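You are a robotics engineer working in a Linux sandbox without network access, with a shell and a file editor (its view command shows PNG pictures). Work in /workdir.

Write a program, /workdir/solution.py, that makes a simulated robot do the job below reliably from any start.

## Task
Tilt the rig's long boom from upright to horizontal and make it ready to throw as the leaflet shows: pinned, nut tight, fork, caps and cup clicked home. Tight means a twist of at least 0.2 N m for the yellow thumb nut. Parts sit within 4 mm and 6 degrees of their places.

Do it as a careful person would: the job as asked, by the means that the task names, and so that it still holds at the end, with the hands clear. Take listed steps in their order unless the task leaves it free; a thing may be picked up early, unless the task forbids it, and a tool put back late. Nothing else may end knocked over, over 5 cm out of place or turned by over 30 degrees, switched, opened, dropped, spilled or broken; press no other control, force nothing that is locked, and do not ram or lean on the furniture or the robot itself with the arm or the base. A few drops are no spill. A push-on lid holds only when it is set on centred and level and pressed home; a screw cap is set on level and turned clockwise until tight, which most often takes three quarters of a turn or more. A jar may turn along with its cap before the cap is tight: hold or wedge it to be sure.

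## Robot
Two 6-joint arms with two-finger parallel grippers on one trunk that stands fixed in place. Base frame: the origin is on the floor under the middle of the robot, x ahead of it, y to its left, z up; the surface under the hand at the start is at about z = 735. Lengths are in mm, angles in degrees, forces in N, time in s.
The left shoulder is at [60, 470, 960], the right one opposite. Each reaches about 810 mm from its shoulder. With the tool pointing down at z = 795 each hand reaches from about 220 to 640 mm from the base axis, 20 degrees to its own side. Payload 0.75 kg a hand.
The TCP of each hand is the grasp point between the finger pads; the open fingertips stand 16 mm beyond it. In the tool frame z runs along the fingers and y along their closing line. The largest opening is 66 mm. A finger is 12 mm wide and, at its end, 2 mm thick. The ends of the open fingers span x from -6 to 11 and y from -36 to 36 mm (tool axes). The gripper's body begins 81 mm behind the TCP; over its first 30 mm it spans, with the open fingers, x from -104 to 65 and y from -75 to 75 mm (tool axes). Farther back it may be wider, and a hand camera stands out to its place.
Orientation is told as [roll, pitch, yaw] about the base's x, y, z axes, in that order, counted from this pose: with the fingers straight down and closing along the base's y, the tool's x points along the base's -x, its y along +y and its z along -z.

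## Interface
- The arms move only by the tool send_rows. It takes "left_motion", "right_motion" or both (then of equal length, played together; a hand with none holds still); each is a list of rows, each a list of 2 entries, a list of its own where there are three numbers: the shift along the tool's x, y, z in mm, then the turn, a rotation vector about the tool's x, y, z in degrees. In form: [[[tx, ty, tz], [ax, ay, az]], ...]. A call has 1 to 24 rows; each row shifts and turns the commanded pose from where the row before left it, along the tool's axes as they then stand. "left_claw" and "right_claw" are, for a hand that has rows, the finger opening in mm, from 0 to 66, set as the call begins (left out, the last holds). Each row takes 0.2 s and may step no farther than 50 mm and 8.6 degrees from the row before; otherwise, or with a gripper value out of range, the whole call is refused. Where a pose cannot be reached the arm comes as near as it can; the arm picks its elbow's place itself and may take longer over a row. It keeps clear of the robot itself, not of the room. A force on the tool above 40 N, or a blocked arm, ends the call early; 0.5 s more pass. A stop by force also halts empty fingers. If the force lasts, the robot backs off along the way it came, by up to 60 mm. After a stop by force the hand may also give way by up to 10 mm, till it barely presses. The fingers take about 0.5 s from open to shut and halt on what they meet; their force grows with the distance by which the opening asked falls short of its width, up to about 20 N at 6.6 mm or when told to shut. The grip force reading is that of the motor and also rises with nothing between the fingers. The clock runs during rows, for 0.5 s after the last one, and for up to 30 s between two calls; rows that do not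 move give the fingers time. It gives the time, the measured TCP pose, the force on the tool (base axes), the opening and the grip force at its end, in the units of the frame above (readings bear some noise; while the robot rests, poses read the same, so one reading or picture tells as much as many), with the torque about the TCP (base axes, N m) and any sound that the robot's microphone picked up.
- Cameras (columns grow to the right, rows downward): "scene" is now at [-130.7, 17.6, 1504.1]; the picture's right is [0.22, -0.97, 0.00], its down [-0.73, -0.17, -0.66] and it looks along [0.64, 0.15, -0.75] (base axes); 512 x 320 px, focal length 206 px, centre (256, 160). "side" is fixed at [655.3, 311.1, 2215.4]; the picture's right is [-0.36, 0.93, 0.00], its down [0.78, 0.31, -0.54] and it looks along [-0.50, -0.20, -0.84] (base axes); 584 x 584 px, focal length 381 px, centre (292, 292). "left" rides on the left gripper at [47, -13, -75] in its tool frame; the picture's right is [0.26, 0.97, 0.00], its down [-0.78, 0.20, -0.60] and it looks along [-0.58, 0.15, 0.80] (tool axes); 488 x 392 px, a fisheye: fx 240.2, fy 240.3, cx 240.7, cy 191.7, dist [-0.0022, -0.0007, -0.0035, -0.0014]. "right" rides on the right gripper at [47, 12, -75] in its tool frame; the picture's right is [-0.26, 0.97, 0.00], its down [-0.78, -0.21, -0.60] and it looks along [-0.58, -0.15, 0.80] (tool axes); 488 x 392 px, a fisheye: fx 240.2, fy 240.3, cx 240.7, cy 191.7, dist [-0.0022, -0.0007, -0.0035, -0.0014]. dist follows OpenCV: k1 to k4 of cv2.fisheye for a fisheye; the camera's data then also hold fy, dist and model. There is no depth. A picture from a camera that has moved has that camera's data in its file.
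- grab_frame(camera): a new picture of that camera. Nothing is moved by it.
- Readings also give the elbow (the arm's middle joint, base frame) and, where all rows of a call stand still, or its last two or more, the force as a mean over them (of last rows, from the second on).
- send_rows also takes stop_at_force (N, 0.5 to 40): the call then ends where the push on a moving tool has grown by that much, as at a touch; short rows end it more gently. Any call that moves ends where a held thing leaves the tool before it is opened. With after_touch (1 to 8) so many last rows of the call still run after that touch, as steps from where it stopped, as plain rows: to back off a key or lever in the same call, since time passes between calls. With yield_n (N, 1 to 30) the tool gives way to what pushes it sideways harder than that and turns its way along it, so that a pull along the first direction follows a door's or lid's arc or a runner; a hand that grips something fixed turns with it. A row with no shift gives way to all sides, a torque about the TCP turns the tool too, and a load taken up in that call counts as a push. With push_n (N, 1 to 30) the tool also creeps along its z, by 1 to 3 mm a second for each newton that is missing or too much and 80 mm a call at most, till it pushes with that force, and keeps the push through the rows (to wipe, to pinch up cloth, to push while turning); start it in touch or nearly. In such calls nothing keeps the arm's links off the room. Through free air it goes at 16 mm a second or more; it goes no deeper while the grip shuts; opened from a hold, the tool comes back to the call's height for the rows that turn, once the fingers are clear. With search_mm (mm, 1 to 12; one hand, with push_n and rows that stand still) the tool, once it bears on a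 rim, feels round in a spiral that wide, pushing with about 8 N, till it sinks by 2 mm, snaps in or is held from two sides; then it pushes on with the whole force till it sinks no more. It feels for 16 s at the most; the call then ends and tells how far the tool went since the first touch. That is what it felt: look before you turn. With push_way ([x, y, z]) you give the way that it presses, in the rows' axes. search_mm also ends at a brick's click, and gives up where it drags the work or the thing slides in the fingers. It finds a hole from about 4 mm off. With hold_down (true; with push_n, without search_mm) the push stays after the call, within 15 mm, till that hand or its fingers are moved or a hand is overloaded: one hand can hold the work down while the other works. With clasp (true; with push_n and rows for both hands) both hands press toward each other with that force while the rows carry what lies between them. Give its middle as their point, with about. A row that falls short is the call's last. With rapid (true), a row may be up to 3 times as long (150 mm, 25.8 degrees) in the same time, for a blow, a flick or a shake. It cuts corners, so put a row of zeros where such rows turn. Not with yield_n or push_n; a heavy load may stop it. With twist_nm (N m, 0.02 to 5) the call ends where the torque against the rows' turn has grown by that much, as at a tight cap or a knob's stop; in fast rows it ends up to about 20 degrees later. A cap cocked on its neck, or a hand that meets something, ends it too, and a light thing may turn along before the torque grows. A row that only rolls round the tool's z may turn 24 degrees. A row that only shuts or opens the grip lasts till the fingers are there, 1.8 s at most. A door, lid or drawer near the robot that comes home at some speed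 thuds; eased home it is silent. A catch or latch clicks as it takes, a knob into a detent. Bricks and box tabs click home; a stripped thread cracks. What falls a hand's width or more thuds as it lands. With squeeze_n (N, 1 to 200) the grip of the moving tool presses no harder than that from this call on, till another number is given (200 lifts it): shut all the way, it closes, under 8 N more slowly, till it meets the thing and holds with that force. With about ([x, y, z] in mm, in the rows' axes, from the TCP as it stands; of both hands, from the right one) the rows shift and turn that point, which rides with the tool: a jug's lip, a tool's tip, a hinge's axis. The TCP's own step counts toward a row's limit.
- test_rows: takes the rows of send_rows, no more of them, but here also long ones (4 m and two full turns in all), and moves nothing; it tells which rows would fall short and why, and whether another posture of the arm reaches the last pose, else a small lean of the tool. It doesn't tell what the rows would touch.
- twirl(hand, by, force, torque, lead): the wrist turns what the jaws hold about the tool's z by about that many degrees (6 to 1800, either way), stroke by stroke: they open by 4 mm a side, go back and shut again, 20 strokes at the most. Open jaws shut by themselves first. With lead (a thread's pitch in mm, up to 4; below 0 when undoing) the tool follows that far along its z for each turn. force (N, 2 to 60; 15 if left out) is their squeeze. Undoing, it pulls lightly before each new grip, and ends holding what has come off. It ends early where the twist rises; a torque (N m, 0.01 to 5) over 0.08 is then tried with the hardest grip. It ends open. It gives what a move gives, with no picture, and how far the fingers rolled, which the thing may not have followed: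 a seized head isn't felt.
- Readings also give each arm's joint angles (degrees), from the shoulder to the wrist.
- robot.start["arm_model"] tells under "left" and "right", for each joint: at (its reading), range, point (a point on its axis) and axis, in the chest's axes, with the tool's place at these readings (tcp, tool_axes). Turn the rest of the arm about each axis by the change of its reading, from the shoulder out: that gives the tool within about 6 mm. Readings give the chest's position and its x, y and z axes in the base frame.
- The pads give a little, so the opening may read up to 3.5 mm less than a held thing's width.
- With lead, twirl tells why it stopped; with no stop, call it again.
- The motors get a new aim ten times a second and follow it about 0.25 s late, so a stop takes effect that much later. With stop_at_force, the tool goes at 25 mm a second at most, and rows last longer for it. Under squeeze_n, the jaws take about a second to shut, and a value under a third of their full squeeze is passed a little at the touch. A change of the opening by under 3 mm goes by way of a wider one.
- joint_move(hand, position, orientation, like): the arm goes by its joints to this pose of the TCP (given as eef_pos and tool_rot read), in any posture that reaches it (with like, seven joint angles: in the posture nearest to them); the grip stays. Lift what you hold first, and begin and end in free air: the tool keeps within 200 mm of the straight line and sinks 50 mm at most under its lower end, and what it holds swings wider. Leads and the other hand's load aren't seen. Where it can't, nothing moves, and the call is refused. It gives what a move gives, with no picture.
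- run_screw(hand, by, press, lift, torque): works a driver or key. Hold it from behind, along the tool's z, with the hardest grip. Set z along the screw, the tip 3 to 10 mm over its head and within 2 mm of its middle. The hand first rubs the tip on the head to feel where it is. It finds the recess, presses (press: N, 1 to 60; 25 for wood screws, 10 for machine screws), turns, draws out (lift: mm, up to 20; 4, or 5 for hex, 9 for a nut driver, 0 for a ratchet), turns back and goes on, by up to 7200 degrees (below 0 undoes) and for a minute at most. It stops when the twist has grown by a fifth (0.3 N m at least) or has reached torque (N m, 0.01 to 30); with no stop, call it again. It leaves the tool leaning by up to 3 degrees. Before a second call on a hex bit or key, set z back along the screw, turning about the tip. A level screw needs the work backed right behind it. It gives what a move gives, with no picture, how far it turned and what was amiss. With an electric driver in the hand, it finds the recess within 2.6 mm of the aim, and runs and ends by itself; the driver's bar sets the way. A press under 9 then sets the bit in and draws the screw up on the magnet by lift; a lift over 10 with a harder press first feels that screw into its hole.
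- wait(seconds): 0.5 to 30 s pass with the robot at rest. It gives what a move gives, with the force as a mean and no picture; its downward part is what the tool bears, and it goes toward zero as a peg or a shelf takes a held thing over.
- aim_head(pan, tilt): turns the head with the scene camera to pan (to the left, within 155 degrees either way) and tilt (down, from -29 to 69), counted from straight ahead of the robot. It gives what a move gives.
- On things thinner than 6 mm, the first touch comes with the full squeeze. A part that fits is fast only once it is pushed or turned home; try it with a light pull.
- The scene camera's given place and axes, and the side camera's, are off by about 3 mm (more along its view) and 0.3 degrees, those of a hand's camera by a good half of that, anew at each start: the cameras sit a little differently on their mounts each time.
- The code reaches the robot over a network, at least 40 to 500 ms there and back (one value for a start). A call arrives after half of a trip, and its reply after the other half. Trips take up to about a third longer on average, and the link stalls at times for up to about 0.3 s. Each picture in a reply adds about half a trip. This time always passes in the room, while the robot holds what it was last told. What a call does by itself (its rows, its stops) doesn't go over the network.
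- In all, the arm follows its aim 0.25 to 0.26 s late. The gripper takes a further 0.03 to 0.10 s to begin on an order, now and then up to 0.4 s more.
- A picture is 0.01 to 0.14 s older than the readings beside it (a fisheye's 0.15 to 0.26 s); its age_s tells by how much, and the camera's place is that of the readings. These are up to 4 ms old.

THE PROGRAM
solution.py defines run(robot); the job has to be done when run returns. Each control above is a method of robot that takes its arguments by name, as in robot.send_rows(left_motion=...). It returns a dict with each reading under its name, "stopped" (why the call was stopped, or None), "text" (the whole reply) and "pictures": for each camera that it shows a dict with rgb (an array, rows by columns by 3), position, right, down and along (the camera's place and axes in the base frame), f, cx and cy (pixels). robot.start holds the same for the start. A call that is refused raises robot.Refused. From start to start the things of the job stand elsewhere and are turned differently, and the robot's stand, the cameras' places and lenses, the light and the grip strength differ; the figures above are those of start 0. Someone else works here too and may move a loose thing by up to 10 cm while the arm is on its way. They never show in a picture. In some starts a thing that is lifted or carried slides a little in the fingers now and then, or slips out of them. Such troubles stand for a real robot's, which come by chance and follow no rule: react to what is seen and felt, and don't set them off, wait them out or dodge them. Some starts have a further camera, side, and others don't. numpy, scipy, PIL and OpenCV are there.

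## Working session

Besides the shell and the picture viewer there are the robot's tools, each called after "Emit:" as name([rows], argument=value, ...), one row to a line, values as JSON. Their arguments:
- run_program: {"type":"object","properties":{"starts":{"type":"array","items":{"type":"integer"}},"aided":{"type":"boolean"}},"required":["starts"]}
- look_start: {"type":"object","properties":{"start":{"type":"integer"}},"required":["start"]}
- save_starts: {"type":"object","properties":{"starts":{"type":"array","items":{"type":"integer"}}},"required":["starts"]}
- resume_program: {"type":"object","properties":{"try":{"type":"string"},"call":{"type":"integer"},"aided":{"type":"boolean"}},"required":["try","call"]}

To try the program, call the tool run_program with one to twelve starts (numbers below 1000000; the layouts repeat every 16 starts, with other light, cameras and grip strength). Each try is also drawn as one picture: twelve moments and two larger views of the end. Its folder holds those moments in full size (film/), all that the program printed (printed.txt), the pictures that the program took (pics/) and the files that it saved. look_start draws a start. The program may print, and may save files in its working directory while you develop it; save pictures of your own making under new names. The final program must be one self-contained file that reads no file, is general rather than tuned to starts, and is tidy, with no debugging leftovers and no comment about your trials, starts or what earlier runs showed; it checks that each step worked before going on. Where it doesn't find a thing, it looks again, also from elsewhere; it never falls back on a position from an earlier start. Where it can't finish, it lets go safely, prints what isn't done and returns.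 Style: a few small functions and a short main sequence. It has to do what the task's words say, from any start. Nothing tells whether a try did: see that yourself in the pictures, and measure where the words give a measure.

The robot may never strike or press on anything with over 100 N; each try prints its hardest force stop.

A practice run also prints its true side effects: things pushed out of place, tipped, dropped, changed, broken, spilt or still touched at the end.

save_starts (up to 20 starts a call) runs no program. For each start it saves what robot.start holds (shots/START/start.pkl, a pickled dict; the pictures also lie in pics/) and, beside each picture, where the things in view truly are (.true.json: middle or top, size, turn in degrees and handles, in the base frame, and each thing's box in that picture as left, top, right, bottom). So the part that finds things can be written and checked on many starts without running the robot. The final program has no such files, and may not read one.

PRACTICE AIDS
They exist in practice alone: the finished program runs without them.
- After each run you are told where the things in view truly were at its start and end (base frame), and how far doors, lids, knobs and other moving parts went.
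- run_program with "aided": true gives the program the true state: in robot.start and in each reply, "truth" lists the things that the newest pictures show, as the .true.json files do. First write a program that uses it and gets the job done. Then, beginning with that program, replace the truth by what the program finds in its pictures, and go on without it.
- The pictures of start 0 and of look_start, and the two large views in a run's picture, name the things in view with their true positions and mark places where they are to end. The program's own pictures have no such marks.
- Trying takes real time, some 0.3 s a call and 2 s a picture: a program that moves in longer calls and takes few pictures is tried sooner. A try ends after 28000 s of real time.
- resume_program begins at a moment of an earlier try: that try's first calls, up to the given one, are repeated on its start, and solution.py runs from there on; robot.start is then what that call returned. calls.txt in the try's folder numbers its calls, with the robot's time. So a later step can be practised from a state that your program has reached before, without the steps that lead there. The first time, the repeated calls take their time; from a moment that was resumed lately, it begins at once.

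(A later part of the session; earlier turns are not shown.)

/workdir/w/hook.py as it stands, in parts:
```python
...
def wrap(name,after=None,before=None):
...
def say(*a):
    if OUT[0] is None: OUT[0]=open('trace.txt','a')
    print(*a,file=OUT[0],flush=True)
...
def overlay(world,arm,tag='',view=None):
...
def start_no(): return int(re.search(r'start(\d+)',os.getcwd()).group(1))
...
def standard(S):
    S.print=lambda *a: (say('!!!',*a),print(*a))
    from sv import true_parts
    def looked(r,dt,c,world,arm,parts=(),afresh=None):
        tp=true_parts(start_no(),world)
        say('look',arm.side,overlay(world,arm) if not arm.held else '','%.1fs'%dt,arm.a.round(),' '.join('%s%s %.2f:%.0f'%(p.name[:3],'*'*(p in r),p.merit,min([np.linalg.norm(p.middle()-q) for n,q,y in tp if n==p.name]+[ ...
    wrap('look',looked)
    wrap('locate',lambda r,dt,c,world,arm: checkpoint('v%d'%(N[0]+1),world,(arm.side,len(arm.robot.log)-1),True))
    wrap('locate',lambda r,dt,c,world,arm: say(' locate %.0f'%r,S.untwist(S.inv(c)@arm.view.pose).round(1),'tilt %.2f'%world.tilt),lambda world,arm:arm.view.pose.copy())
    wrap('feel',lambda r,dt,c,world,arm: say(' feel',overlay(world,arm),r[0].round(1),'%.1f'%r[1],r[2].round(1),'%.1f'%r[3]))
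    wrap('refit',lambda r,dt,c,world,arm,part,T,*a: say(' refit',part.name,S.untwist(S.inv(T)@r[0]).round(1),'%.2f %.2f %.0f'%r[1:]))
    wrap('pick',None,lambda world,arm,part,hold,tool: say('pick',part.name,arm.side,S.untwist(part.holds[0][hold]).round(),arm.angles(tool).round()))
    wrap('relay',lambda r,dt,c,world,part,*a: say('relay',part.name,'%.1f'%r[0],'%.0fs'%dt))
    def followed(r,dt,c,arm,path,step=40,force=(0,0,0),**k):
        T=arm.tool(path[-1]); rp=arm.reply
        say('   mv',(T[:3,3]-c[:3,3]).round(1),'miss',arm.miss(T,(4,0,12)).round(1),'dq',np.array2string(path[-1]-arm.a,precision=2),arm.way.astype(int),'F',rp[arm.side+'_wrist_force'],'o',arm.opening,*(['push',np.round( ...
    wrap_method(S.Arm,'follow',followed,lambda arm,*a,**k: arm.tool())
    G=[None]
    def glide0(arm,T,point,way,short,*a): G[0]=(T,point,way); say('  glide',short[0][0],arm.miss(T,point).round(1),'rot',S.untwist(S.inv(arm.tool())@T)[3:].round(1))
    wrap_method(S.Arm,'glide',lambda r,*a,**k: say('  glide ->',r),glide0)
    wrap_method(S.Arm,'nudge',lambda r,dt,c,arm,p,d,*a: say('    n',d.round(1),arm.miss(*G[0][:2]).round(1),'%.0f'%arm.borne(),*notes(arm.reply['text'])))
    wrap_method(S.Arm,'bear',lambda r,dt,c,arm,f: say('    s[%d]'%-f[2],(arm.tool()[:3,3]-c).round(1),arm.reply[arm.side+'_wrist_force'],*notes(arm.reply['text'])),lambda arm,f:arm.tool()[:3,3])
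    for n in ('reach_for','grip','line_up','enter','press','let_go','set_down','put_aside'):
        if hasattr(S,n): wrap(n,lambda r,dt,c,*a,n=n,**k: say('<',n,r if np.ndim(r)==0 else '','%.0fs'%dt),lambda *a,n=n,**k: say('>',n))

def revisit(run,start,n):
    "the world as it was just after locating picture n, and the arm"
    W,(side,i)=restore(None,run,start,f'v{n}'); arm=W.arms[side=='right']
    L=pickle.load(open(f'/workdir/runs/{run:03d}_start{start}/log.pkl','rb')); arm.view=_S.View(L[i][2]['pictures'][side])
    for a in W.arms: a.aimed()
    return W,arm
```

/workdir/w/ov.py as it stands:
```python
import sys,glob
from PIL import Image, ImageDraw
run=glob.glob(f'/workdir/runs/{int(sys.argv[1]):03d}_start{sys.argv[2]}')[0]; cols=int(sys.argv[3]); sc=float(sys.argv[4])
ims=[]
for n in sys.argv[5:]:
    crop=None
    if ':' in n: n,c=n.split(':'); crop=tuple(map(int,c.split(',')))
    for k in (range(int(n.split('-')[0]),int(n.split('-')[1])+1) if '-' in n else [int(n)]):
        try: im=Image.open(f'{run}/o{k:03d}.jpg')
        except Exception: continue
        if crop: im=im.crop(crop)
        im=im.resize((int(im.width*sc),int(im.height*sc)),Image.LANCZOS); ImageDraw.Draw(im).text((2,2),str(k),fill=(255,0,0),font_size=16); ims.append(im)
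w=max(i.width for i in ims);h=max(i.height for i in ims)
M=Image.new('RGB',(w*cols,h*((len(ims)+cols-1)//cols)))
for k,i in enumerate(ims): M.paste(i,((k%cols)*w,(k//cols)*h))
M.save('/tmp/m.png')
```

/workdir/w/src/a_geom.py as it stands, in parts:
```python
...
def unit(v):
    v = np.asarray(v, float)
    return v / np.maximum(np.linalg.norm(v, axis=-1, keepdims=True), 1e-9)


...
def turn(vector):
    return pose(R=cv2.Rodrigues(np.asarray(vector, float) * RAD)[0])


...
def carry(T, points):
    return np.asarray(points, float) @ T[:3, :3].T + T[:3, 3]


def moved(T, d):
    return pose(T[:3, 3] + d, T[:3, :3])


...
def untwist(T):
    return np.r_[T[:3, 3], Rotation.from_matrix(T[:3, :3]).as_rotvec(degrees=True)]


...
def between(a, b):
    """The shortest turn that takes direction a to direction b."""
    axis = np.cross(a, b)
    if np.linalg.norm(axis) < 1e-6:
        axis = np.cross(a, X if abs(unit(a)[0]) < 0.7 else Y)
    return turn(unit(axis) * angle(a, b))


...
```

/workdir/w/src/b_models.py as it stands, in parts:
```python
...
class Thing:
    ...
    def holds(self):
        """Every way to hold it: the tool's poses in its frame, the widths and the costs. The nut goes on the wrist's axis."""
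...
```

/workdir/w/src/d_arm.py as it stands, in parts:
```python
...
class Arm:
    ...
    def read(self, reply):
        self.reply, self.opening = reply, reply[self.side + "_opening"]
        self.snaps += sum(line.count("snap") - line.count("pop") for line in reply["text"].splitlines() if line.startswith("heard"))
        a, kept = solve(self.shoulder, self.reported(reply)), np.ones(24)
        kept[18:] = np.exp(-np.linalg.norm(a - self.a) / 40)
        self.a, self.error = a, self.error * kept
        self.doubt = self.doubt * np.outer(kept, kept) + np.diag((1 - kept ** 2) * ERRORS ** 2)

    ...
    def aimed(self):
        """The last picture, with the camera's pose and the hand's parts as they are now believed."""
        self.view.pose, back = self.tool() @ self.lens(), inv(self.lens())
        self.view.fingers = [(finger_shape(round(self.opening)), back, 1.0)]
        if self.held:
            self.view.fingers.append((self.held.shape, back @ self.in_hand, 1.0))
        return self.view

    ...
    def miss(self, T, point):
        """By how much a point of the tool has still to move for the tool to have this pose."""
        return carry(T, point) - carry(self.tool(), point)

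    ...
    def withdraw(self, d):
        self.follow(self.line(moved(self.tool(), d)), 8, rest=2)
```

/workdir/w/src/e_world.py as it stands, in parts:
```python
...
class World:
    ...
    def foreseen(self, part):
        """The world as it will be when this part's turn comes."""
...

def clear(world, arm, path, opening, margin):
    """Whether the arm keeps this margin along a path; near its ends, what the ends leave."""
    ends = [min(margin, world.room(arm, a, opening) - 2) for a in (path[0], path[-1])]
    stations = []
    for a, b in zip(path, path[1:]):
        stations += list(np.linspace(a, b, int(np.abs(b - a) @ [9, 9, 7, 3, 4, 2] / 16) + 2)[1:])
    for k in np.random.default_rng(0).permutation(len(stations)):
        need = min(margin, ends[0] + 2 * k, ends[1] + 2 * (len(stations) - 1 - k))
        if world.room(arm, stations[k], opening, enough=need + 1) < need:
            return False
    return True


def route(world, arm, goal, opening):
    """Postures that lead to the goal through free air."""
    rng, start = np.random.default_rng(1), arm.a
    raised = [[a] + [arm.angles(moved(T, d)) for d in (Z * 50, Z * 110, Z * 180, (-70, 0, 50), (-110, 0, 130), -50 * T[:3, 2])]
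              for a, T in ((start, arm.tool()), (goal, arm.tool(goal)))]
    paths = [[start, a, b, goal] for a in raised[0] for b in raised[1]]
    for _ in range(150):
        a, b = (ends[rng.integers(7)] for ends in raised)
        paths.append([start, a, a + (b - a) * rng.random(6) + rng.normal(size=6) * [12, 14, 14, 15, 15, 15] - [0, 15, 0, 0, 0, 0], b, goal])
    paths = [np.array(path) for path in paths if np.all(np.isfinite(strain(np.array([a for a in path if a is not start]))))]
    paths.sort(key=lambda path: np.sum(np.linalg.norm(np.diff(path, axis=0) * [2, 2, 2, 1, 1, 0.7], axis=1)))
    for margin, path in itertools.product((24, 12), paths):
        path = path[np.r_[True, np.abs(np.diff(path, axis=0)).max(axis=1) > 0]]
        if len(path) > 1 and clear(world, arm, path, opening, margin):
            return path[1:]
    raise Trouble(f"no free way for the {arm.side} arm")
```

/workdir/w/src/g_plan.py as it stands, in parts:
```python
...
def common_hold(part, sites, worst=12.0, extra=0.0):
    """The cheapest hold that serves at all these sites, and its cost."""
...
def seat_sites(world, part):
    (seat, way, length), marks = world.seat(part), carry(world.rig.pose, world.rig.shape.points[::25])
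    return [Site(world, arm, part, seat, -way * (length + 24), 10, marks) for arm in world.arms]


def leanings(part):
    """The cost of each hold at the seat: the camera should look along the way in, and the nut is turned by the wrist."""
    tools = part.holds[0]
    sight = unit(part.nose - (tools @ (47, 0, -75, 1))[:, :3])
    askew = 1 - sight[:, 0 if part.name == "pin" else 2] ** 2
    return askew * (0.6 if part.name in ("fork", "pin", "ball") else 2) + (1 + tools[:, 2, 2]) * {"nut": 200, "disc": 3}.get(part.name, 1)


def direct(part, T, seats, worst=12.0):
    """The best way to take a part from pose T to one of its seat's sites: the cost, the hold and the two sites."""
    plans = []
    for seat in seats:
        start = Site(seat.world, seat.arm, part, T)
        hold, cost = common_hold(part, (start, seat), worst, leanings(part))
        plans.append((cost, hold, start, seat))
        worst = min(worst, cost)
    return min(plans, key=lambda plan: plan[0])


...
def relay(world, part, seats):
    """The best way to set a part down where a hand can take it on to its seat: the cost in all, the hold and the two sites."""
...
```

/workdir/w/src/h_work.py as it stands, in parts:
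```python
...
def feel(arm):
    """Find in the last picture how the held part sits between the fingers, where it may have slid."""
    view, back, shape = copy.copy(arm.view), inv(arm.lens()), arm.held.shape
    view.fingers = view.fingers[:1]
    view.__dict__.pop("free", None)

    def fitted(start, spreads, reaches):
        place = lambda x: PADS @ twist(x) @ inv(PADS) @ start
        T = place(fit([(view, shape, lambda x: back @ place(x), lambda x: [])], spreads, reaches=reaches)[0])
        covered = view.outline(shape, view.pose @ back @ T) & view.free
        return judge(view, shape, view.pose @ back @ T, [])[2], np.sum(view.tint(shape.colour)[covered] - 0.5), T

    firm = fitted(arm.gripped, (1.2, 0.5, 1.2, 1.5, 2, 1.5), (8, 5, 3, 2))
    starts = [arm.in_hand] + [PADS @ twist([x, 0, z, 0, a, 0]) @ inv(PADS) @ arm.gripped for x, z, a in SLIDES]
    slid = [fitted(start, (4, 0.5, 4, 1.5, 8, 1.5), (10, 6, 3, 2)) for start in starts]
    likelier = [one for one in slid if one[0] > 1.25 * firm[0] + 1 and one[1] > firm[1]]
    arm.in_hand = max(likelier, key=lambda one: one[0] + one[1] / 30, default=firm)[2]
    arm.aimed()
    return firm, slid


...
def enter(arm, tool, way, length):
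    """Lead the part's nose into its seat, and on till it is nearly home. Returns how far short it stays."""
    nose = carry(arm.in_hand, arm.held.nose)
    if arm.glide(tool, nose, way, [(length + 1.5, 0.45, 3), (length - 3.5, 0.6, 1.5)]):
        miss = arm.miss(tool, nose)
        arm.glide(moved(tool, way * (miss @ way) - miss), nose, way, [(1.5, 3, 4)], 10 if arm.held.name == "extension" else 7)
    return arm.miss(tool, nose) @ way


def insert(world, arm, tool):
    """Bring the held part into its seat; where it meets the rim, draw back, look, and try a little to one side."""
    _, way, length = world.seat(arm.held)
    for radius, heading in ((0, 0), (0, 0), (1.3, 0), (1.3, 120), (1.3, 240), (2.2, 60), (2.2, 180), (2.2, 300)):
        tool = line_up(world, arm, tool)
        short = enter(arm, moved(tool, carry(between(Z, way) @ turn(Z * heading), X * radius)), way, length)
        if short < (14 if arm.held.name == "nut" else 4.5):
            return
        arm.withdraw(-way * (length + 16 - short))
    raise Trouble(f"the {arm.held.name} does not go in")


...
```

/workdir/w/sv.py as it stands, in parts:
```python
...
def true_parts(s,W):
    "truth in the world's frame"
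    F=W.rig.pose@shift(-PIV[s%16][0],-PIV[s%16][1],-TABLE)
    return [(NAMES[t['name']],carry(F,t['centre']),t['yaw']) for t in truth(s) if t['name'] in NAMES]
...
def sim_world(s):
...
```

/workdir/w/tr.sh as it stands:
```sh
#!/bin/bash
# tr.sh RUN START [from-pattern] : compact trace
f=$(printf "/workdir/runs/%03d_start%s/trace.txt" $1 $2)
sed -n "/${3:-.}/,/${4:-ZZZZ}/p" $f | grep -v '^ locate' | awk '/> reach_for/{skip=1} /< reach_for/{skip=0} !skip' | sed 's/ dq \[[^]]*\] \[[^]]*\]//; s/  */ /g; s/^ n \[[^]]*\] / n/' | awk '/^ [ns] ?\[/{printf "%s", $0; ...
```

```bash
cd /workdir/w/src; python - <<'E'
s=open('h_work.py').read()
s=s.replace("one[0] > 1.25 * firm[0] + 1 and","one[0] > 1.25 * firm[0] + 3 and")
s=s.replace('''    """Lead the part's nose into its seat, and on till it is nearly home. Returns how far short it stays."""''','''    """Lead the part's nose into its seat, and on till it is nearly home. Returns by how much it misses that."""''')
s=s.replace("    return arm.miss(tool, nose) @ way\n","    return arm.miss(tool, nose)\n")
s=s.replace('''        short = enter(arm, moved(tool, carry(between(Z, way) @ turn(Z * heading), X * radius)), way, length)
        if short < (14 if arm.held.name == "nut" else 4.5):
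            return
        arm.withdraw(-way * (length + 16 - short))''','''        miss = enter(arm, moved(tool, carry(between(Z, way) @ turn(Z * heading), X * radius)), way, length)
        if miss @ way < (14 if arm.held.name == "nut" else 4.5) and np.linalg.norm(np.cross(miss, way)) < 4:
            return
        arm.withdraw(-way * (length + 16 - miss @ way))''')
open('h_work.py','w').write(s)
s=open('g_plan.py').read()
a=s.index('def leanings('); b=s.index('def direct(')
s=s[:a]+'''def leanings(part):
    """The cost of each hold at the seat: the camera should see the pin's shaft and look down at the rest, and the wrist turns the nut."""
    tools = part.holds[0]
    sight = unit(part.nose - (tools @ (47, 0, -75, 1))[:, :3])
    if part.name == "pin":
        return 20 * np.maximum(sight[:, 0] - 0.86, 0) + np.maximum(0.7 - sight[:, 0], 0)
    return (1 - sight[:, 2] ** 2) * (0.6 if part.name in ("fork", "ball") else 2) + (1 + tools[:, 2, 2]) * {"nut": 200, "disc": 3}.get(part.name, 1)


'''+s[b:]
open('g_plan.py','w').write(s)
s=open('e_world.py').read()
s=s.replace('''def clear(world, arm, path, opening, margin):
    """Whether the arm keeps this margin along a path; near its ends, what the ends leave."""''','''def clear(world, arm, path, opening, margin, grace):
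    """Whether the arm keeps this margin along a path; for some stations near its ends, what the ends leave."""''')
s=s.replace("need = min(margin, ends[0] + 2 * k, ends[1] + 2 * (len(stations) - 1 - k))","need = min(margin, ends[0] + 2 * max(k - grace, 0), ends[1] + 2 * max(len(stations) - 1 - k - grace, 0))")
s=s.replace("for margin, path in itertools.product((24, 12), paths):","for (margin, grace), path in itertools.product(((24, 0), (24, 7), (12, 7), (5, 12)), paths):")
s=s.replace("clear(world, arm, path, opening, margin):\n            return","clear(world, arm, path, opening, margin, grace):\n            return")
open('e_world.py','w').write(s)
s=open('../hook.py').read()
s=s.replace("wrap('feel',lambda r,dt,c,world,arm: say(' feel',overlay(world,arm),r[0].round(1),'%.1f'%r[1],r[2].round(1),'%.1f'%r[3]))",
"wrap('feel',lambda r,dt,c,arm: say(' feel',overlay(WORLD[0],arm),S.untwist(S.inv(S.PADS)@arm.in_hand@S.inv(arm.gripped)@S.PADS).round(1),'%.0f/%.0f'%r[0][:2],'%.0f/%.0f'%max(x[:2] for x in r[1]),'SLID'*(arm.in_hand is not r[0][2])))")
s=s.replace("        tp=true_parts(start_no(),world)\n","        tp=true_parts(start_no(),world); WORLD[0]=world\n").replace("N=[0]\n","N=[0]; WORLD=[None]\n")
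s=s.replace("r if np.ndim(r)==0 else ''","r if np.ndim(r)==0 else np.round(r,1) if np.ndim(r)==1 else ''")
open('../hook.py','w').write(s)
E
cd ..; cat > /tmp/a.py <<'E'
from hook import *
import h_work as S
from sv import *
W,arm=revisit(18,2,14); t=time.time(); print(S.route(W,arm,arm.home,arm.opening),time.time()-t)
for s in range(16):
    W=sim_world(s); t=time.time()
    for a in W.arms: a.aimed()
    p=W.parts[1]; L=W.foreseen(p); seats=seat_sites(L,p); l=leanings(p)
    c,h,st,g=direct(p,p.pose,seats)
    o=[]
    for seat in seats:
        hh,cc=common_hold(p,[seat],extra=l)
        if hh is not None: o.append('%s %.1f %s'%(seat.arm.side,cc,untwist(p.holds[0][hh])[3:].round()))
    print(s,'%.1f'%c,None if h is None else untwist(p.holds[0][h])[3:].round(),'%.1f'%relay(W,p,seats)[0] if c>2.5 else '',o)
E
python - < /tmp/a.py
```

```text
[[ 57.4  30.3  80.6  -0.8  53.8  13.5]
 [ -8.1 -27.3 125.8   0.   81.5  -8.1]] 8.337464570999146
0 1.2 [ 0. 45.  0.]  ['left 0.4 [ 0. 60.  0.]', 'right 0.3 [ 0. 45.  0.]']
1 0.7 [ 0. 45.  0.]  ['left 0.4 [ 0. 60.  0.]', 'right 0.3 [ 0. 45.  0.]']
2 3.2 [  0. 135.   0.] 0.9 ['left 0.3 [ 0. 45.  0.]', 'right 0.7 [ 0. 60.  0.]']
3 0.5 [  0. 180.   0.]  ['left 0.3 [ 0. 45.  0.]', 'right 3.1 [  0. 165.   0.]']
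4 2.7 [ 0. 45.  0.] 0.8 ['left 0.3 [ 0. 45.  0.]', 'right 0.3 [ 0. 45.  0.]']
5 1.1 [ 0. 30.  0.]  ['left 0.3 [ 0. 45.  0.]', 'right 2.7 [ 0. 60.  0.]']
6 inf None 0.8 ['left 0.4 [ 0. 60.  0.]', 'right 0.3 [ 0. 45.  0.]']
7 1.4 [ 0. 30.  0.]  ['left 0.3 [ 0. 45.  0.]', 'right 0.4 [ 0. 60.  0.]']
8 0.8 [ 0. 30.  0.]  ['left 0.3 [ 0. 45.  0.]', 'right 0.3 [ 0. 45.  0.]']
9 2.8 [  0. 165.   0.] 1.1 ['left 0.3 [ 0. 45.  0.]', 'right 2.8 [  0. 165.   0.]']
10 0.8 [ 0. 45.  0.]  ['left 0.3 [ 0. 45.  0.]', 'right 2.7 [ 0. 60.  0.]']
11 0.5 [  0. 180.   0.]  ['left 0.3 [ 0. 45.  0.]', 'right 2.9 [  0. 165.   0.]']
12 inf None 2.7 ['left 0.4 [ 0. 60.  0.]', 'right 0.3 [ 0. 45.  0.]']
13 1.5 [  0. 165.   0.]  ['left 0.3 [ 0. 45.  0.]', 'right 0.3 [ 0. 45.  0.]']
14 2.8 [  0. 165.   0.] 2.0 ['left 0.3 [ 0. 45.  0.]', 'right 2.8 [  0. 165.   0.]']
15 3.2 [  0. 165.   0.] 2.0 ['left 0.3 [ 0. 45.  0.]', 'right 2.8 [  0. 165.   0.]']
```

Emit:
run_program(starts=[0,2,5])

```text
start 0: the program ran to its end; ended at 1002 s after 557 calls; force stops 0; side effects: rig cup is still touched; picture: runs/019_start0/film.png
truly, at the start (base frame, mm): trigger pin middle [543.0, -321.0, 744.0], turned -45.0 degrees; boom extension middle [346.0, -175.0, 744.0], turned 34.0 degrees; throwing ball middle [413.0, -18.0, 761.0], turned -84.0 degrees; counterweight disc middle [484.0, -135.0, 741.0], turned 76.0 degrees; counterweight disc middle [477.0, 223.0, 741.0], turned 48.0 degrees; counterweight disc middle [336.0, 130.0, 741.0], turned -116.0 degrees; fork post middle [541.0, -173.0, 790.0], turned 99.0 degrees; locking cap middle [406.0, 251.0, 742.0], turned -78.0 degrees; locking cap middle [383.0, 203.0, 742.0], turned -135.0 degrees; ball cup middle [317.0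, -13.0, 747.0], turned -176.0 degrees; yellow thumb nut middle [434.0, 134.0, 742.0], turned 129.0 degrees; rig boom middle [509.0, 49.0, 875.0], turned to 55.0 degrees (shut -8.0, open 58.0); boom leaflet middle [747.0, 61.0, 868.0], turned -94.0 degrees
truly, at the end (base frame, mm): trigger pin middle [501.0, -25.0, 845.0], turned -88.0 degrees; boom extension middle [509.0, -141.0, 849.0], turned -90.0 degrees; throwing ball middle [413.0, -18.0, 761.0], turned -84.0 degrees; counterweight disc middle [333.0, -90.0, 741.0], turned -71.0 degrees; counterweight disc middle [477.0, 223.0, 741.0], turned 48.0 degrees; counterweight disc middle [336.0, 130.0, 741.0], turned -116.0 degrees; fork post middle [509.0, -25.0, 801.0], turned 91.0 degrees; locking cap middle [509.0, -73.0, 858.0], turned -118.0 degrees; locking cap middle [509.0, -109.0, 858.0], turned -60.0 degrees; ball cup middle [509.0, -209.0, 891.0], turned -154.0 degrees; yellow thumb nut middle [434.0, 134.0, 742.0], turned 129.0 degrees; rig boom middle [509.0, 27.0, 837.0], turned to -0.1 degrees (shut -8.0, open 58.0); headlamp middle [382.0, 579.0, 750.0], turned -80.0 degrees; drive motor middle [451.0, 511.0, 752.0], turned -84.0 degrees; receiver block middle [378.0, 645.0, 746.0], turned -86.0 degrees; boom leaflet middle [747.0, 61.0, 868.0], turned -94.0 degrees
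truly, parts that move: rig boom turns from -8 (shut) to 58 (open) degrees: 55 at the start, -0.2 to 55 on the way, -0.1 at the end
Beginning again: the cap has moved.
Beginning again: the cap on the rig is out of reach.
Beginning again: the cap on the rig is out of reach.
Beginning again: the cap on the rig is out of reach.
Beginning again: the cap on the rig is out of reach.
Beginning again: the cap on the rig is out of reach.
Beginning again: the cap on the rig is out of reach.

start 2: the program ran to its end; ended at 1370 s after 791 calls; force stops 1, the hardest at 41 N; side effects: rig cup is still touched; picture: runs/019_start2/film.png
truly, at the start (base frame, mm): trigger pin middle [395.0, -105.0, 744.0], turned 163.0 degrees; boom extension middle [410.0, -382.0, 744.0], turned -52.0 degrees; throwing ball middle [353.0, -181.0, 761.0], turned 94.0 degrees; counterweight disc middle [459.0, 294.0, 741.0], turned -3.0 degrees; counterweight disc middle [603.0, 317.0, 741.0], turned -108.0 degrees; counterweight disc middle [465.0, 173.0, 741.0], turned -71.0 degrees; fork post middle [518.0, -79.0, 790.0], turned -67.0 degrees; locking cap middle [570.0, -252.0, 742.0], turned 46.0 degrees; ball cup middle [485.0, 59.0, 747.0], turned -137.0 degrees; yellow thumb nut middle [356.0, 102.0, 742.0], turned 49.0 degrees; rig boom middle [559.0, 99.0, 875.0], turned to 55.0 degrees (shut -8.0, open 58.0)
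truly, at the end (base frame, mm): trigger pin middle [550.0, 25.0, 845.0], turned -81.0 degrees; boom extension middle [559.0, -91.0, 849.0], turned -90.0 degrees; throwing ball middle [353.0, -181.0, 761.0], turned 94.0 degrees; counterweight disc middle [459.0, 294.0, 741.0], turned -3.0 degrees; counterweight disc middle [603.0, 317.0, 741.0], turned -108.0 degrees; counterweight disc middle [465.0, 173.0, 741.0], turned -71.0 degrees; fork post middle [559.0, 25.0, 801.0], turned -91.0 degrees; locking cap middle [559.0, -23.0, 858.0], turned -76.0 degrees; locking cap middle [559.0, -59.0, 859.0], turned -9.0 degrees; ball cup middle [559.0, -163.0, 888.0], turned 97.0 degrees; yellow thumb nut middle [356.0, 102.0, 742.0], turned 49.0 degrees; rig boom middle [559.0, 77.0, 837.0], turned to -0.1 degrees (shut -8.0, open 58.0); headlamp middle [432.0, 629.0, 750.0], turned -80.0 degrees; red plug middle [504.0, -477.0, 742.0], turned -90.0 degrees; drive motor middle [501.0, 561.0, 752.0], turned -84.0 degrees; receiver block middle [428.0, 695.0, 746.0], turned -86.0 degrees
truly, parts that move: rig boom turns from -8 (shut) to 58 (open) degrees: 55 at the start, -0.3 to 57.2 on the way, -0.1 at the end
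Beginning again: the cup is not on the rig.
Beginning again: the cup is not on the rig.
Beginning again: the cup is not on the rig.
Beginning again: the cup is not on the rig.
Beginning again: the cup is not on the rig.
Beginning again: the left arm stopped: stopped in row 3 (left hand): the force on the tool passed its limit at 41 N (the readings are from after the stop); the commanded pose is now the measured one.

start 5: the program ran to its end; ended at 2079 s after 1225 calls; force stops 0; side effects: none; picture: runs/019_start5/film.png
truly, at the start (base frame, mm): trigger pin middle [485.0, 131.0, 744.0], turned -164.0 degrees; boom extension middle [357.0, -134.0, 744.0], turned -85.0 degrees; throwing ball middle [514.0, -102.0, 761.0], turned -137.0 degrees; counterweight disc middle [435.0, 328.0, 741.0], turned 118.0 degrees; counterweight disc middle [379.0, 199.0, 741.0], turned 14.0 degrees; counterweight disc middle [449.0, 418.0, 741.0], turned 117.0 degrees; fork post middle [458.0, -173.0, 798.0], turned -172.0 degrees; locking cap middle [486.0, 190.0, 742.0], turned 31.0 degrees; locking cap middle [490.0, 27.0, 742.0], turned 24.0 degrees; ball cup middle [436.0, 17.0, 747.0], turned 102.0 degrees; yellow thumb nut middle [533.0, 272.0, 742.0], turned -40.0 degrees; rig boom middle [559.0, 149.0, 875.0], turned to 55.0 degrees (shut -8.0, open 58.0)
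truly, at the end (base frame, mm): trigger pin middle [552.0, 75.0, 845.0], turned -91.0 degrees; boom extension middle [559.0, -42.0, 847.0], turned -90.0 degrees; throwing ball middle [504.0, -94.0, 761.0], turned -121.0 degrees; counterweight disc middle [435.0, 328.0, 741.0], turned 118.0 degrees; counterweight disc middle [379.0, 199.0, 741.0], turned 14.0 degrees; counterweight disc middle [449.0, 418.0, 741.0], turned 117.0 degrees; fork post middle [559.0, 75.0, 801.0], turned 90.0 degrees; locking cap middle [559.0, -9.0, 859.0], turned -10.0 degrees; locking cap middle [559.0, 26.0, 863.0], turned 11.0 degrees; ball cup middle [508.0, -199.0, 757.0], turned -167.0 degrees; yellow thumb nut middle [533.0, 272.0, 742.0], turned -40.0 degrees; boom leaflet middle [791.0, 1.0, 868.0], turned -76.0 degrees; rig boom middle [559.0, 127.0, 837.0], turned to -0.1 degrees (shut -8.0, open 58.0); red plug middle [505.0, -428.0, 742.0], turned -90.0 degrees; headlamp middle [432.0, 679.0, 750.0], turned -80.0 degrees; drive motor middle [501.0, 611.0, 752.0], turned -84.0 degrees
truly, parts that move: rig boom turns from -8 (shut) to 58 (open) degrees: 55 at the start, -0.3 to 55 on the way, -0.1 at the end
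Beginning again: the fork does not go in.
Beginning again: the cup is not on the rig.
Beginning again: the cup is not on the rig.
Beginning again: the cup is not on the rig.
Beginning again: the cup is not where it was.
Beginning again: the cup is not on the rig.
Beginning again: the cup is not on the rig.
```

```bash
cd /workdir; W=330 w/tr.sh 19 2 '##### cup' | grep -v '^ mv' | head -60
```

```text
##### cup
pick cup right [ 7. 0. 15. -0. -135. -0.] [ 57. 62. 59. -49. 29. -105.]
< reach_for None 17s
look left 51 4.0s [-45. 49. 49. 2. 42. 3.] 
 glide 3 [ 1.3 -0.8 -4.1] rot [ 0.1 -0.4 -0. ]
 n[ 0.5 0.4 -6.6] 0 n[ 0.3 0.2 -4.6] 2 n[ 0.1 0.3 -4.6] 2 n[-0. 0.4 -4.7] 3 n[-0.1 0.5 -4.7] 4 n[-0.7 0.9 -4.7] 4 n[-0.7 0.9 -4.7] 10
 glide -> False
 s[8] [-1. 1. -0.5] [8.5, -7.9, 12.0] s[15] [-5.2 4. -5.6] [6.3, -5.7, 17.1] s[20] [-15. 6.2 -30.1] [3.3, -4.8, 13.5]
look right 5.0s [17. 42. 69. 51. 62. 90.] 
 feel 52 [ 1. -0. 0.9 0.8 1.7 0.8] 37/-469 39/-492 
 refit extension [ 0.3 -0.1 0. -0. -0. -0.1] 1.09 0.43 31
look right 3.2s [18. 42. 71. 50. 60. 89.] 
 feel 53 [1. 0.1 0.6 0.6 0.8 0.4] 40/-583 40/-577 
 refit extension [ 0.1 0. 0. -0. -0. -0. ] 1.10 0.46 35
 glide 9.4 [ -1.7 0.1 -19. ] rot [1. 0.9 0.5]
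 n[ 0.3 -0.2 -14.8] 2 n[ 1. -0.3 -11.7] 2 n[ 1.3 -0.4 -8. ] 3 n[ 0.9 -0.4 -6.8] 3 n[ 0.4 -0.9 -6.6] 4 n[ 0.2 -1.2 -6.9] 4 n[ 0. -1. -6.8] 4 n[-0.4 1. -1.5] 3 heard: pop, pop
 glide -> True
 glide 1.5 [ 0. 0. -1.5] rot [1. 0.4 0.8]
 glide -> True
< enter [-0.4 1. -1.5] 17s
 s[4] [-0.2 -3.2 -6.6] [8.0, 4.1, 7.7]
< press None 3s
 s[0] [-0. -0.1 -0.1] [4.9, 1.2, 1.1]
look right 54 3.2s [14. 38. 75. 48. 61. 86.] 
 refit cup [ 0.3 -0.9 -1.2 1.3 0.1 0. ] 0.00 1.00 -0
!!! Beginning again: the cup is not on the rig.
look right 55 3.3s [40. 30. 81. -4. 56. 51.] cup* 0.22:372 dis 0.56:0 dis 0.53:0 dis 0.52:0 nut 0.56:1 bal 0.94:1
look right 56 3.2s [ 28. 44. 59. -3. 85. -31.] cup* 0.82:372 dis 0.56:0 dis 0.53:0 dis 0.52:0 nut 0.56:1 bal* 0.70:1
pick cup right [ 6. 0. 16. -0. -150. -0.] [ 29. 51. 75. -33. 59. -68.]
< reach_for None 19s
look left 59 4.1s [-45. 50. 48. 3. 42. 3.] 
 glide 3 [ 1.6 1. -9.1] rot [-0.3 -0.3 0. ]
 n[ 1.2 0.1 -5.3] 2 n[ 0.4 1. -6.1] 1 n[ 0.1 1. -6.3] 6
 glide -> False
 s[8] [-4.7 4. -6. ] [-7.6, 8.5, 5.4] heard: snap s[15] [-13.4 8.1 -30.3] [-6.3, 4.6, 7.0] s[20] [-9.1 0.1 -2. ] [6.0, -8.0, 22.8]
look right 6.0s [ 25. 34. 78. 26. 45. 135.] 
 feel 60 [-0.1 -0.1 -0.2 0.5 1.1 0.9] 56/1622 58/1619 
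 refit extension [ 0.1 0.5 0. -0. -0. -0.1] 1.04 0.53 41
look right 3.4s [ 25. 34. 79. 25. 44. 135.] 
 feel 61 [-0.1 -0.1 -0.2 0.3 1.4 0.3] 57/1327 58/1330 
 refit extension [-0. -0. 0. -0. 0. 0.1] 1.02 0.58 48
 glide 9.4 [ 1.7 1.2 -15.2] rot [ 0.2 -0.1 0.4]
 n[ 1.6 0.8 -9.3] 3 n[ 0.3 -0.5 -8.6] -0 n[ 0.1 -0.6 -8.7] -0 n[-0.1 -0.4 -7.8] 1 n[-0.4 -0.4 -7.3] 2 n[-1.2 -0.6 -6.9] 4 n[-1.1 -0.6 -6.7] 4 n[ 0.7 0.5 -3.8] 3 heard: pop n[ 0.4 0.6 -3.3] 3 n[ 0.3 0.5 -2.8] 3
 glide -> True
 glide 1.5 [ 0. 0. -2.8] rot [-0. 0.1 0.3]
 n[-0.3 -0.2 -2.7] 3 n[-0.3 -0.3 -2.5] 3 n[-0.2 -0.3 -0.7] 1
 glide -> True
< enter [ 0.1 0.2 -0.7] 29s
 s[4] [-1.7 -2.3 -3. ] [-0.8, 0.3, 4.6] s[6] [-1.4 -1.9 -1.8] [3.0, 3.2, 6.7]
< press None 6s
 s[0] [-0. -0.2 -0.1] [-1.4, 0.0, 0.1]
look right 62 3.6s [ 24. 29. 82. 21. 47. 135.] 
 refit cup [-0.1 -0.3 -0.2 0.6 -0. -0. ] 0.00 1.00 -0
!!! Beginning again: the cup is not on the rig.
look right 63 3.0s [32. 28. 83. 3. 61. 39.] cup* 0.56:373 dis 0.56:0 dis 0.53:0 dis 0.52:0 nut 0.56:1 bal 0.70:1
pick cup right [ 6. 0. 16. -0. -150. -0.] [ 29. 38. 104. -50. 33. -76.]
< reach_for None 20s
look left 66 4.2s [-46. 50. 47. 2. 43. 3.] 
 glide 3 [ 0.6 3.5 -12.8] rot [-0.2 0.4 0.2]
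 n[ 2. 1.3 -7.4] 2 n[ 1.1 0.3 -6. ] 3 n[ 0.6 -0.1 -5.8] 0 n[-0.2 0.3 -6. ] 1 n[-0.1 -0. -5.2] 7
```

```bash
cd /workdir; W=600 w/tr.sh 19 5 '##### fork' 'checkpoint p0' | grep -v '^ mv' | head -40
```

```text
##### fork
relay fork 1.0 3s
pick fork right [ 3. 0. 83. 0. 165. 0.] [ 41. 43. 70. -13. 77. 125.]
< reach_for None 27s
look right 2.8s [ 47. 38. 77. 9. 54. -33.] ext 0.77:0 cup 0.95:0 bal* 0.50:1
 feel 12 [-0.5 -0.4 0.4 -1.4 0.2 1.3] 61/3348 60/3351 
 glide -2 [ 1.8 0.4 -3.9] rot [ 0.2 -0.6 -0. ]
 n[1.5 0.5 0.1] 6 n[ 0.3 0.3 -0.2] 7 n[ 0.1 0.2 -0.1] 9 n[-0.6 -0.5 0.2] 7 n[-0.8 -0.5 0.3] 11
 glide -> False
 s[0] [0.8 0.2 0.2] [-0.5, 0.5, -0.3]
look right 13 3.3s [ 47. 33. 82. 7. 52. -34.] for* 0.62:126
< set_down None 28s
pick fork left [ -6. 0. 85. 0. 120. 0.] [-41. 56. 66. -74. 56. 103.]
< reach_for None 29s
look left 3.3s [ -50. 47. 76. 81. 44. -113.] 
 feel 16 [ 0.5 1.4 -0.1 -3. -1.3 -2.3] 69/4840 69/4840 
look left 3.3s [ -50. 47. 77. 81. 40. -111.] 
 feel 17 [ 0.5 1.3 -0.1 -3.1 -1.3 -2.3] 70/4882 70/4884 
 glide 12.5 [ 0.1 1.4 -20. ] rot [-0.1 -0.4 -0.4]
 n[ 1.5 -1.4 -14.7] 1 n[ -0.7 0.1 -15.8] 3 n[ -0.9 0.5 -15.3] 2 n[ -0.5 0.1 -13.1] 3 n[ -1. 0.6 -12.7] 2 n[ -0.4 0. -11.8] 2 n[ 0.1 -0.9 -10.7] 1 n[ -0.7 -0. -10.9] 5 n[ -1.4 0.1 -10.9] 5 n[ -2.2 0.1 -10.6] 7
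 glide -> False
< enter [ -2.2 0.1 -10.6] 13s
look left 3.1s [ -49. 46. 77. 80. 40. -109.] 
 feel 18 [ 0.5 1.3 -0.1 -3.2 -1.3 -2.3] 72/4898 72/4898 
look left 3.0s [ -50. 47. 77. 82. 40. -112.] 
 feel 19 [ 0.5 1.2 -0.1 -3. -1.2 -2.2] 72/4887 73/4887 
 glide 12.5 [ -1.2 2.1 -23.9] rot [-0.3 0.2 0.2]
 n[ -0.6 0.8 -21.3] 1 n[ -0.3 -0.3 -19.5] 2 n[ 0.6 -1.3 -12.2] 3 n[ -0.2 -0.2 -11.8] 3 n[ -0.4 -0.2 -11. ] 3 n[ -0.7 -0. -11. ] 4 n[ -1.1 -0.1 -11. ] 6 n[ -2. -0.1 -10.6] 5 n[ -2.1 -0.2 -10.5] 7 n[ -2.9 -0.6 -10. ] 6 n[-3.3 -0.7 -9.9] 8
 glide -> False
< enter [-3.3 -0.7 -9.9] 14s
look left 3.2s [ -50. 46. 78. 83. 41. -113.] 
 feel 20 [ 0.5 1.2 -0.1 -3.1 -1. -2.1] 72/4882 72/4879 
look left 3.1s [ -50. 47. 77. 82. 41. -112.] 
 feel 21 [ 0.5 1.2 -0.1 -3.1 -1.1 -2. ] 74/4915 75/4916 
 glide 12.5 [ -2. 2.4 -21.3] rot [0.1 0.1 0. ]
 n[ 0.3 -0.9 -16.6] -1 n[ -0.8 -0.7 -16.5] 0 n[ -0.5 -0.8 -13.6] 3 n[ -0.6 0.2 -13.8] 3 n[ -0.5 0.2 -13.6] 3 n[ 0.3 0.7 -12.8] 4 n[ 0. 0.9 -12.9] 3 n[ 0.6 -0.5 -11.1] 2 n[ 0.6 -0.5 -11.2] 3 n[ 0.5 -0.4 -11.3] 3 n[ 0.3 -0.3 -11.3] 3 n[ -0.5 -0.3 -11. ] 5 n[ -0.8 -0.2 -11. ] 5 n[ -1.1 -0.2 -11. ] 6 n[ -2.1 0.2 -11.2] 9
 glide -> False
< enter [ -2.1 0.2 -11.2] 18s
look left 2.7s [ -50. 46. 78. 85. 41. -115.] 
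 feel 22 [ 0.5 1.1 -0.1 -3. -0.7 -1.9] 74/4871 74/4871 
```

```bash
cd /workdir; W=250 w/tr.sh 19 5 '##### fork' 'checkpoint p0' | grep  '^< enter\|^pick\|!!!\|^ s\|^ feel' | tail -32; cd w; python ov.py 19 5 2 1.3 17:200,250,800,780 19:200,250,800,780
```

```text
 feel 30 [ 0.5 0.9 0.1 -2.7 -3.4 -2.1] 72/4878 72/4883 
< enter [ -3.7 1.5 -10.5] 22s
 feel 31 [ 0.4 0.8 -0. -2.9 -1.9 -1.2] 73/4923 73/4922 
 feel 32 [ 0.4 0.8 -0. -3. -1.9 -1.3] 71/4950 71/4948 
< enter [ -1.5 0.5 -10.9] 27s
!!! Beginning again: the fork does not go in.
 feel 33 [ 0.5 0.1 0.2 0.4 -1.3 0.7] 62/4911 63/4903 
 s[0] [0.3 0.1 0.1] [-4.4, 4.2, 0.4]
pick fork left [ -2. 0. 61. 0. 120. 0.] [-34. 55. 73. -62. 78. 120.]
 feel 37 [-0.2 0.6 -0.3 -1.1 -1.6 -0.3] 62/3780 62/3780 
 feel 38 [-0.3 0.7 -0.2 -1.4 -1.7 -0.4] 61/3818 62/3821 
< enter [ -2.7 0.2 -10.2] 16s
 feel 39 [-0.3 0.7 -0.2 -1.6 -1.7 -0.4] 60/3809 61/3811 
 feel 40 [-0.4 0.7 -0.2 -1.4 -1.7 -0.2] 59/3840 60/3839 
< enter [ -2.6 0.4 -10.3] 9s
 feel 41 [-0.3 0.8 -0.3 -1.7 -1.7 -0.5] 60/3814 60/3820 
 feel 42 [-0.4 0.8 -0.2 -1.5 -1.8 -0.3] 63/3828 64/3844 
< enter [ -1.1 -0. -11. ] 42s
 feel 43 [-0.3 0.7 -0.2 -1.5 -1.8 -0.3] 57/3812 58/3815 
 feel 44 [-0.4 0.8 -0.2 -1.5 -1.8 -0.3] 62/3823 63/3843 
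< enter [ -1. 0.9 -11.1] 20s
 feel 45 [-0.3 0.7 -0.3 -1.4 -1.7 -0.2] 57/3801 58/3804 
 feel 46 [-0.4 0.8 -0.2 -1.5 -1.7 -0.3] 56/3821 58/3855 
< enter [ -2.5 2.7 -11. ] 14s
 feel 47 [-0.3 0.8 -0.3 -1.6 -1.7 -0.4] 56/3794 59/3822 
 feel 48 [-0.4 0.8 -0.2 -1.5 -1.7 -0.3] 57/3819 58/3841 
< enter [ -1.3 0.3 -11. ] 14s
 feel 49 [-0.3 0.8 -0.3 -1.7 -1.6 -0.5] 56/3796 60/3831 
 feel 50 [-0.3 0.8 -0.3 -1.7 -1.7 -0.5] 56/3820 57/3833 
< enter [-0.1 -1.1 -1.2] 25s
 s[4] [ 0.3 0.7 -1.6] [11.7, -6.6, 6.8] heard: snap
 s[0] [ 0.1 -0.5 -0.3] [-0.8, 1.3, -1.9]
```

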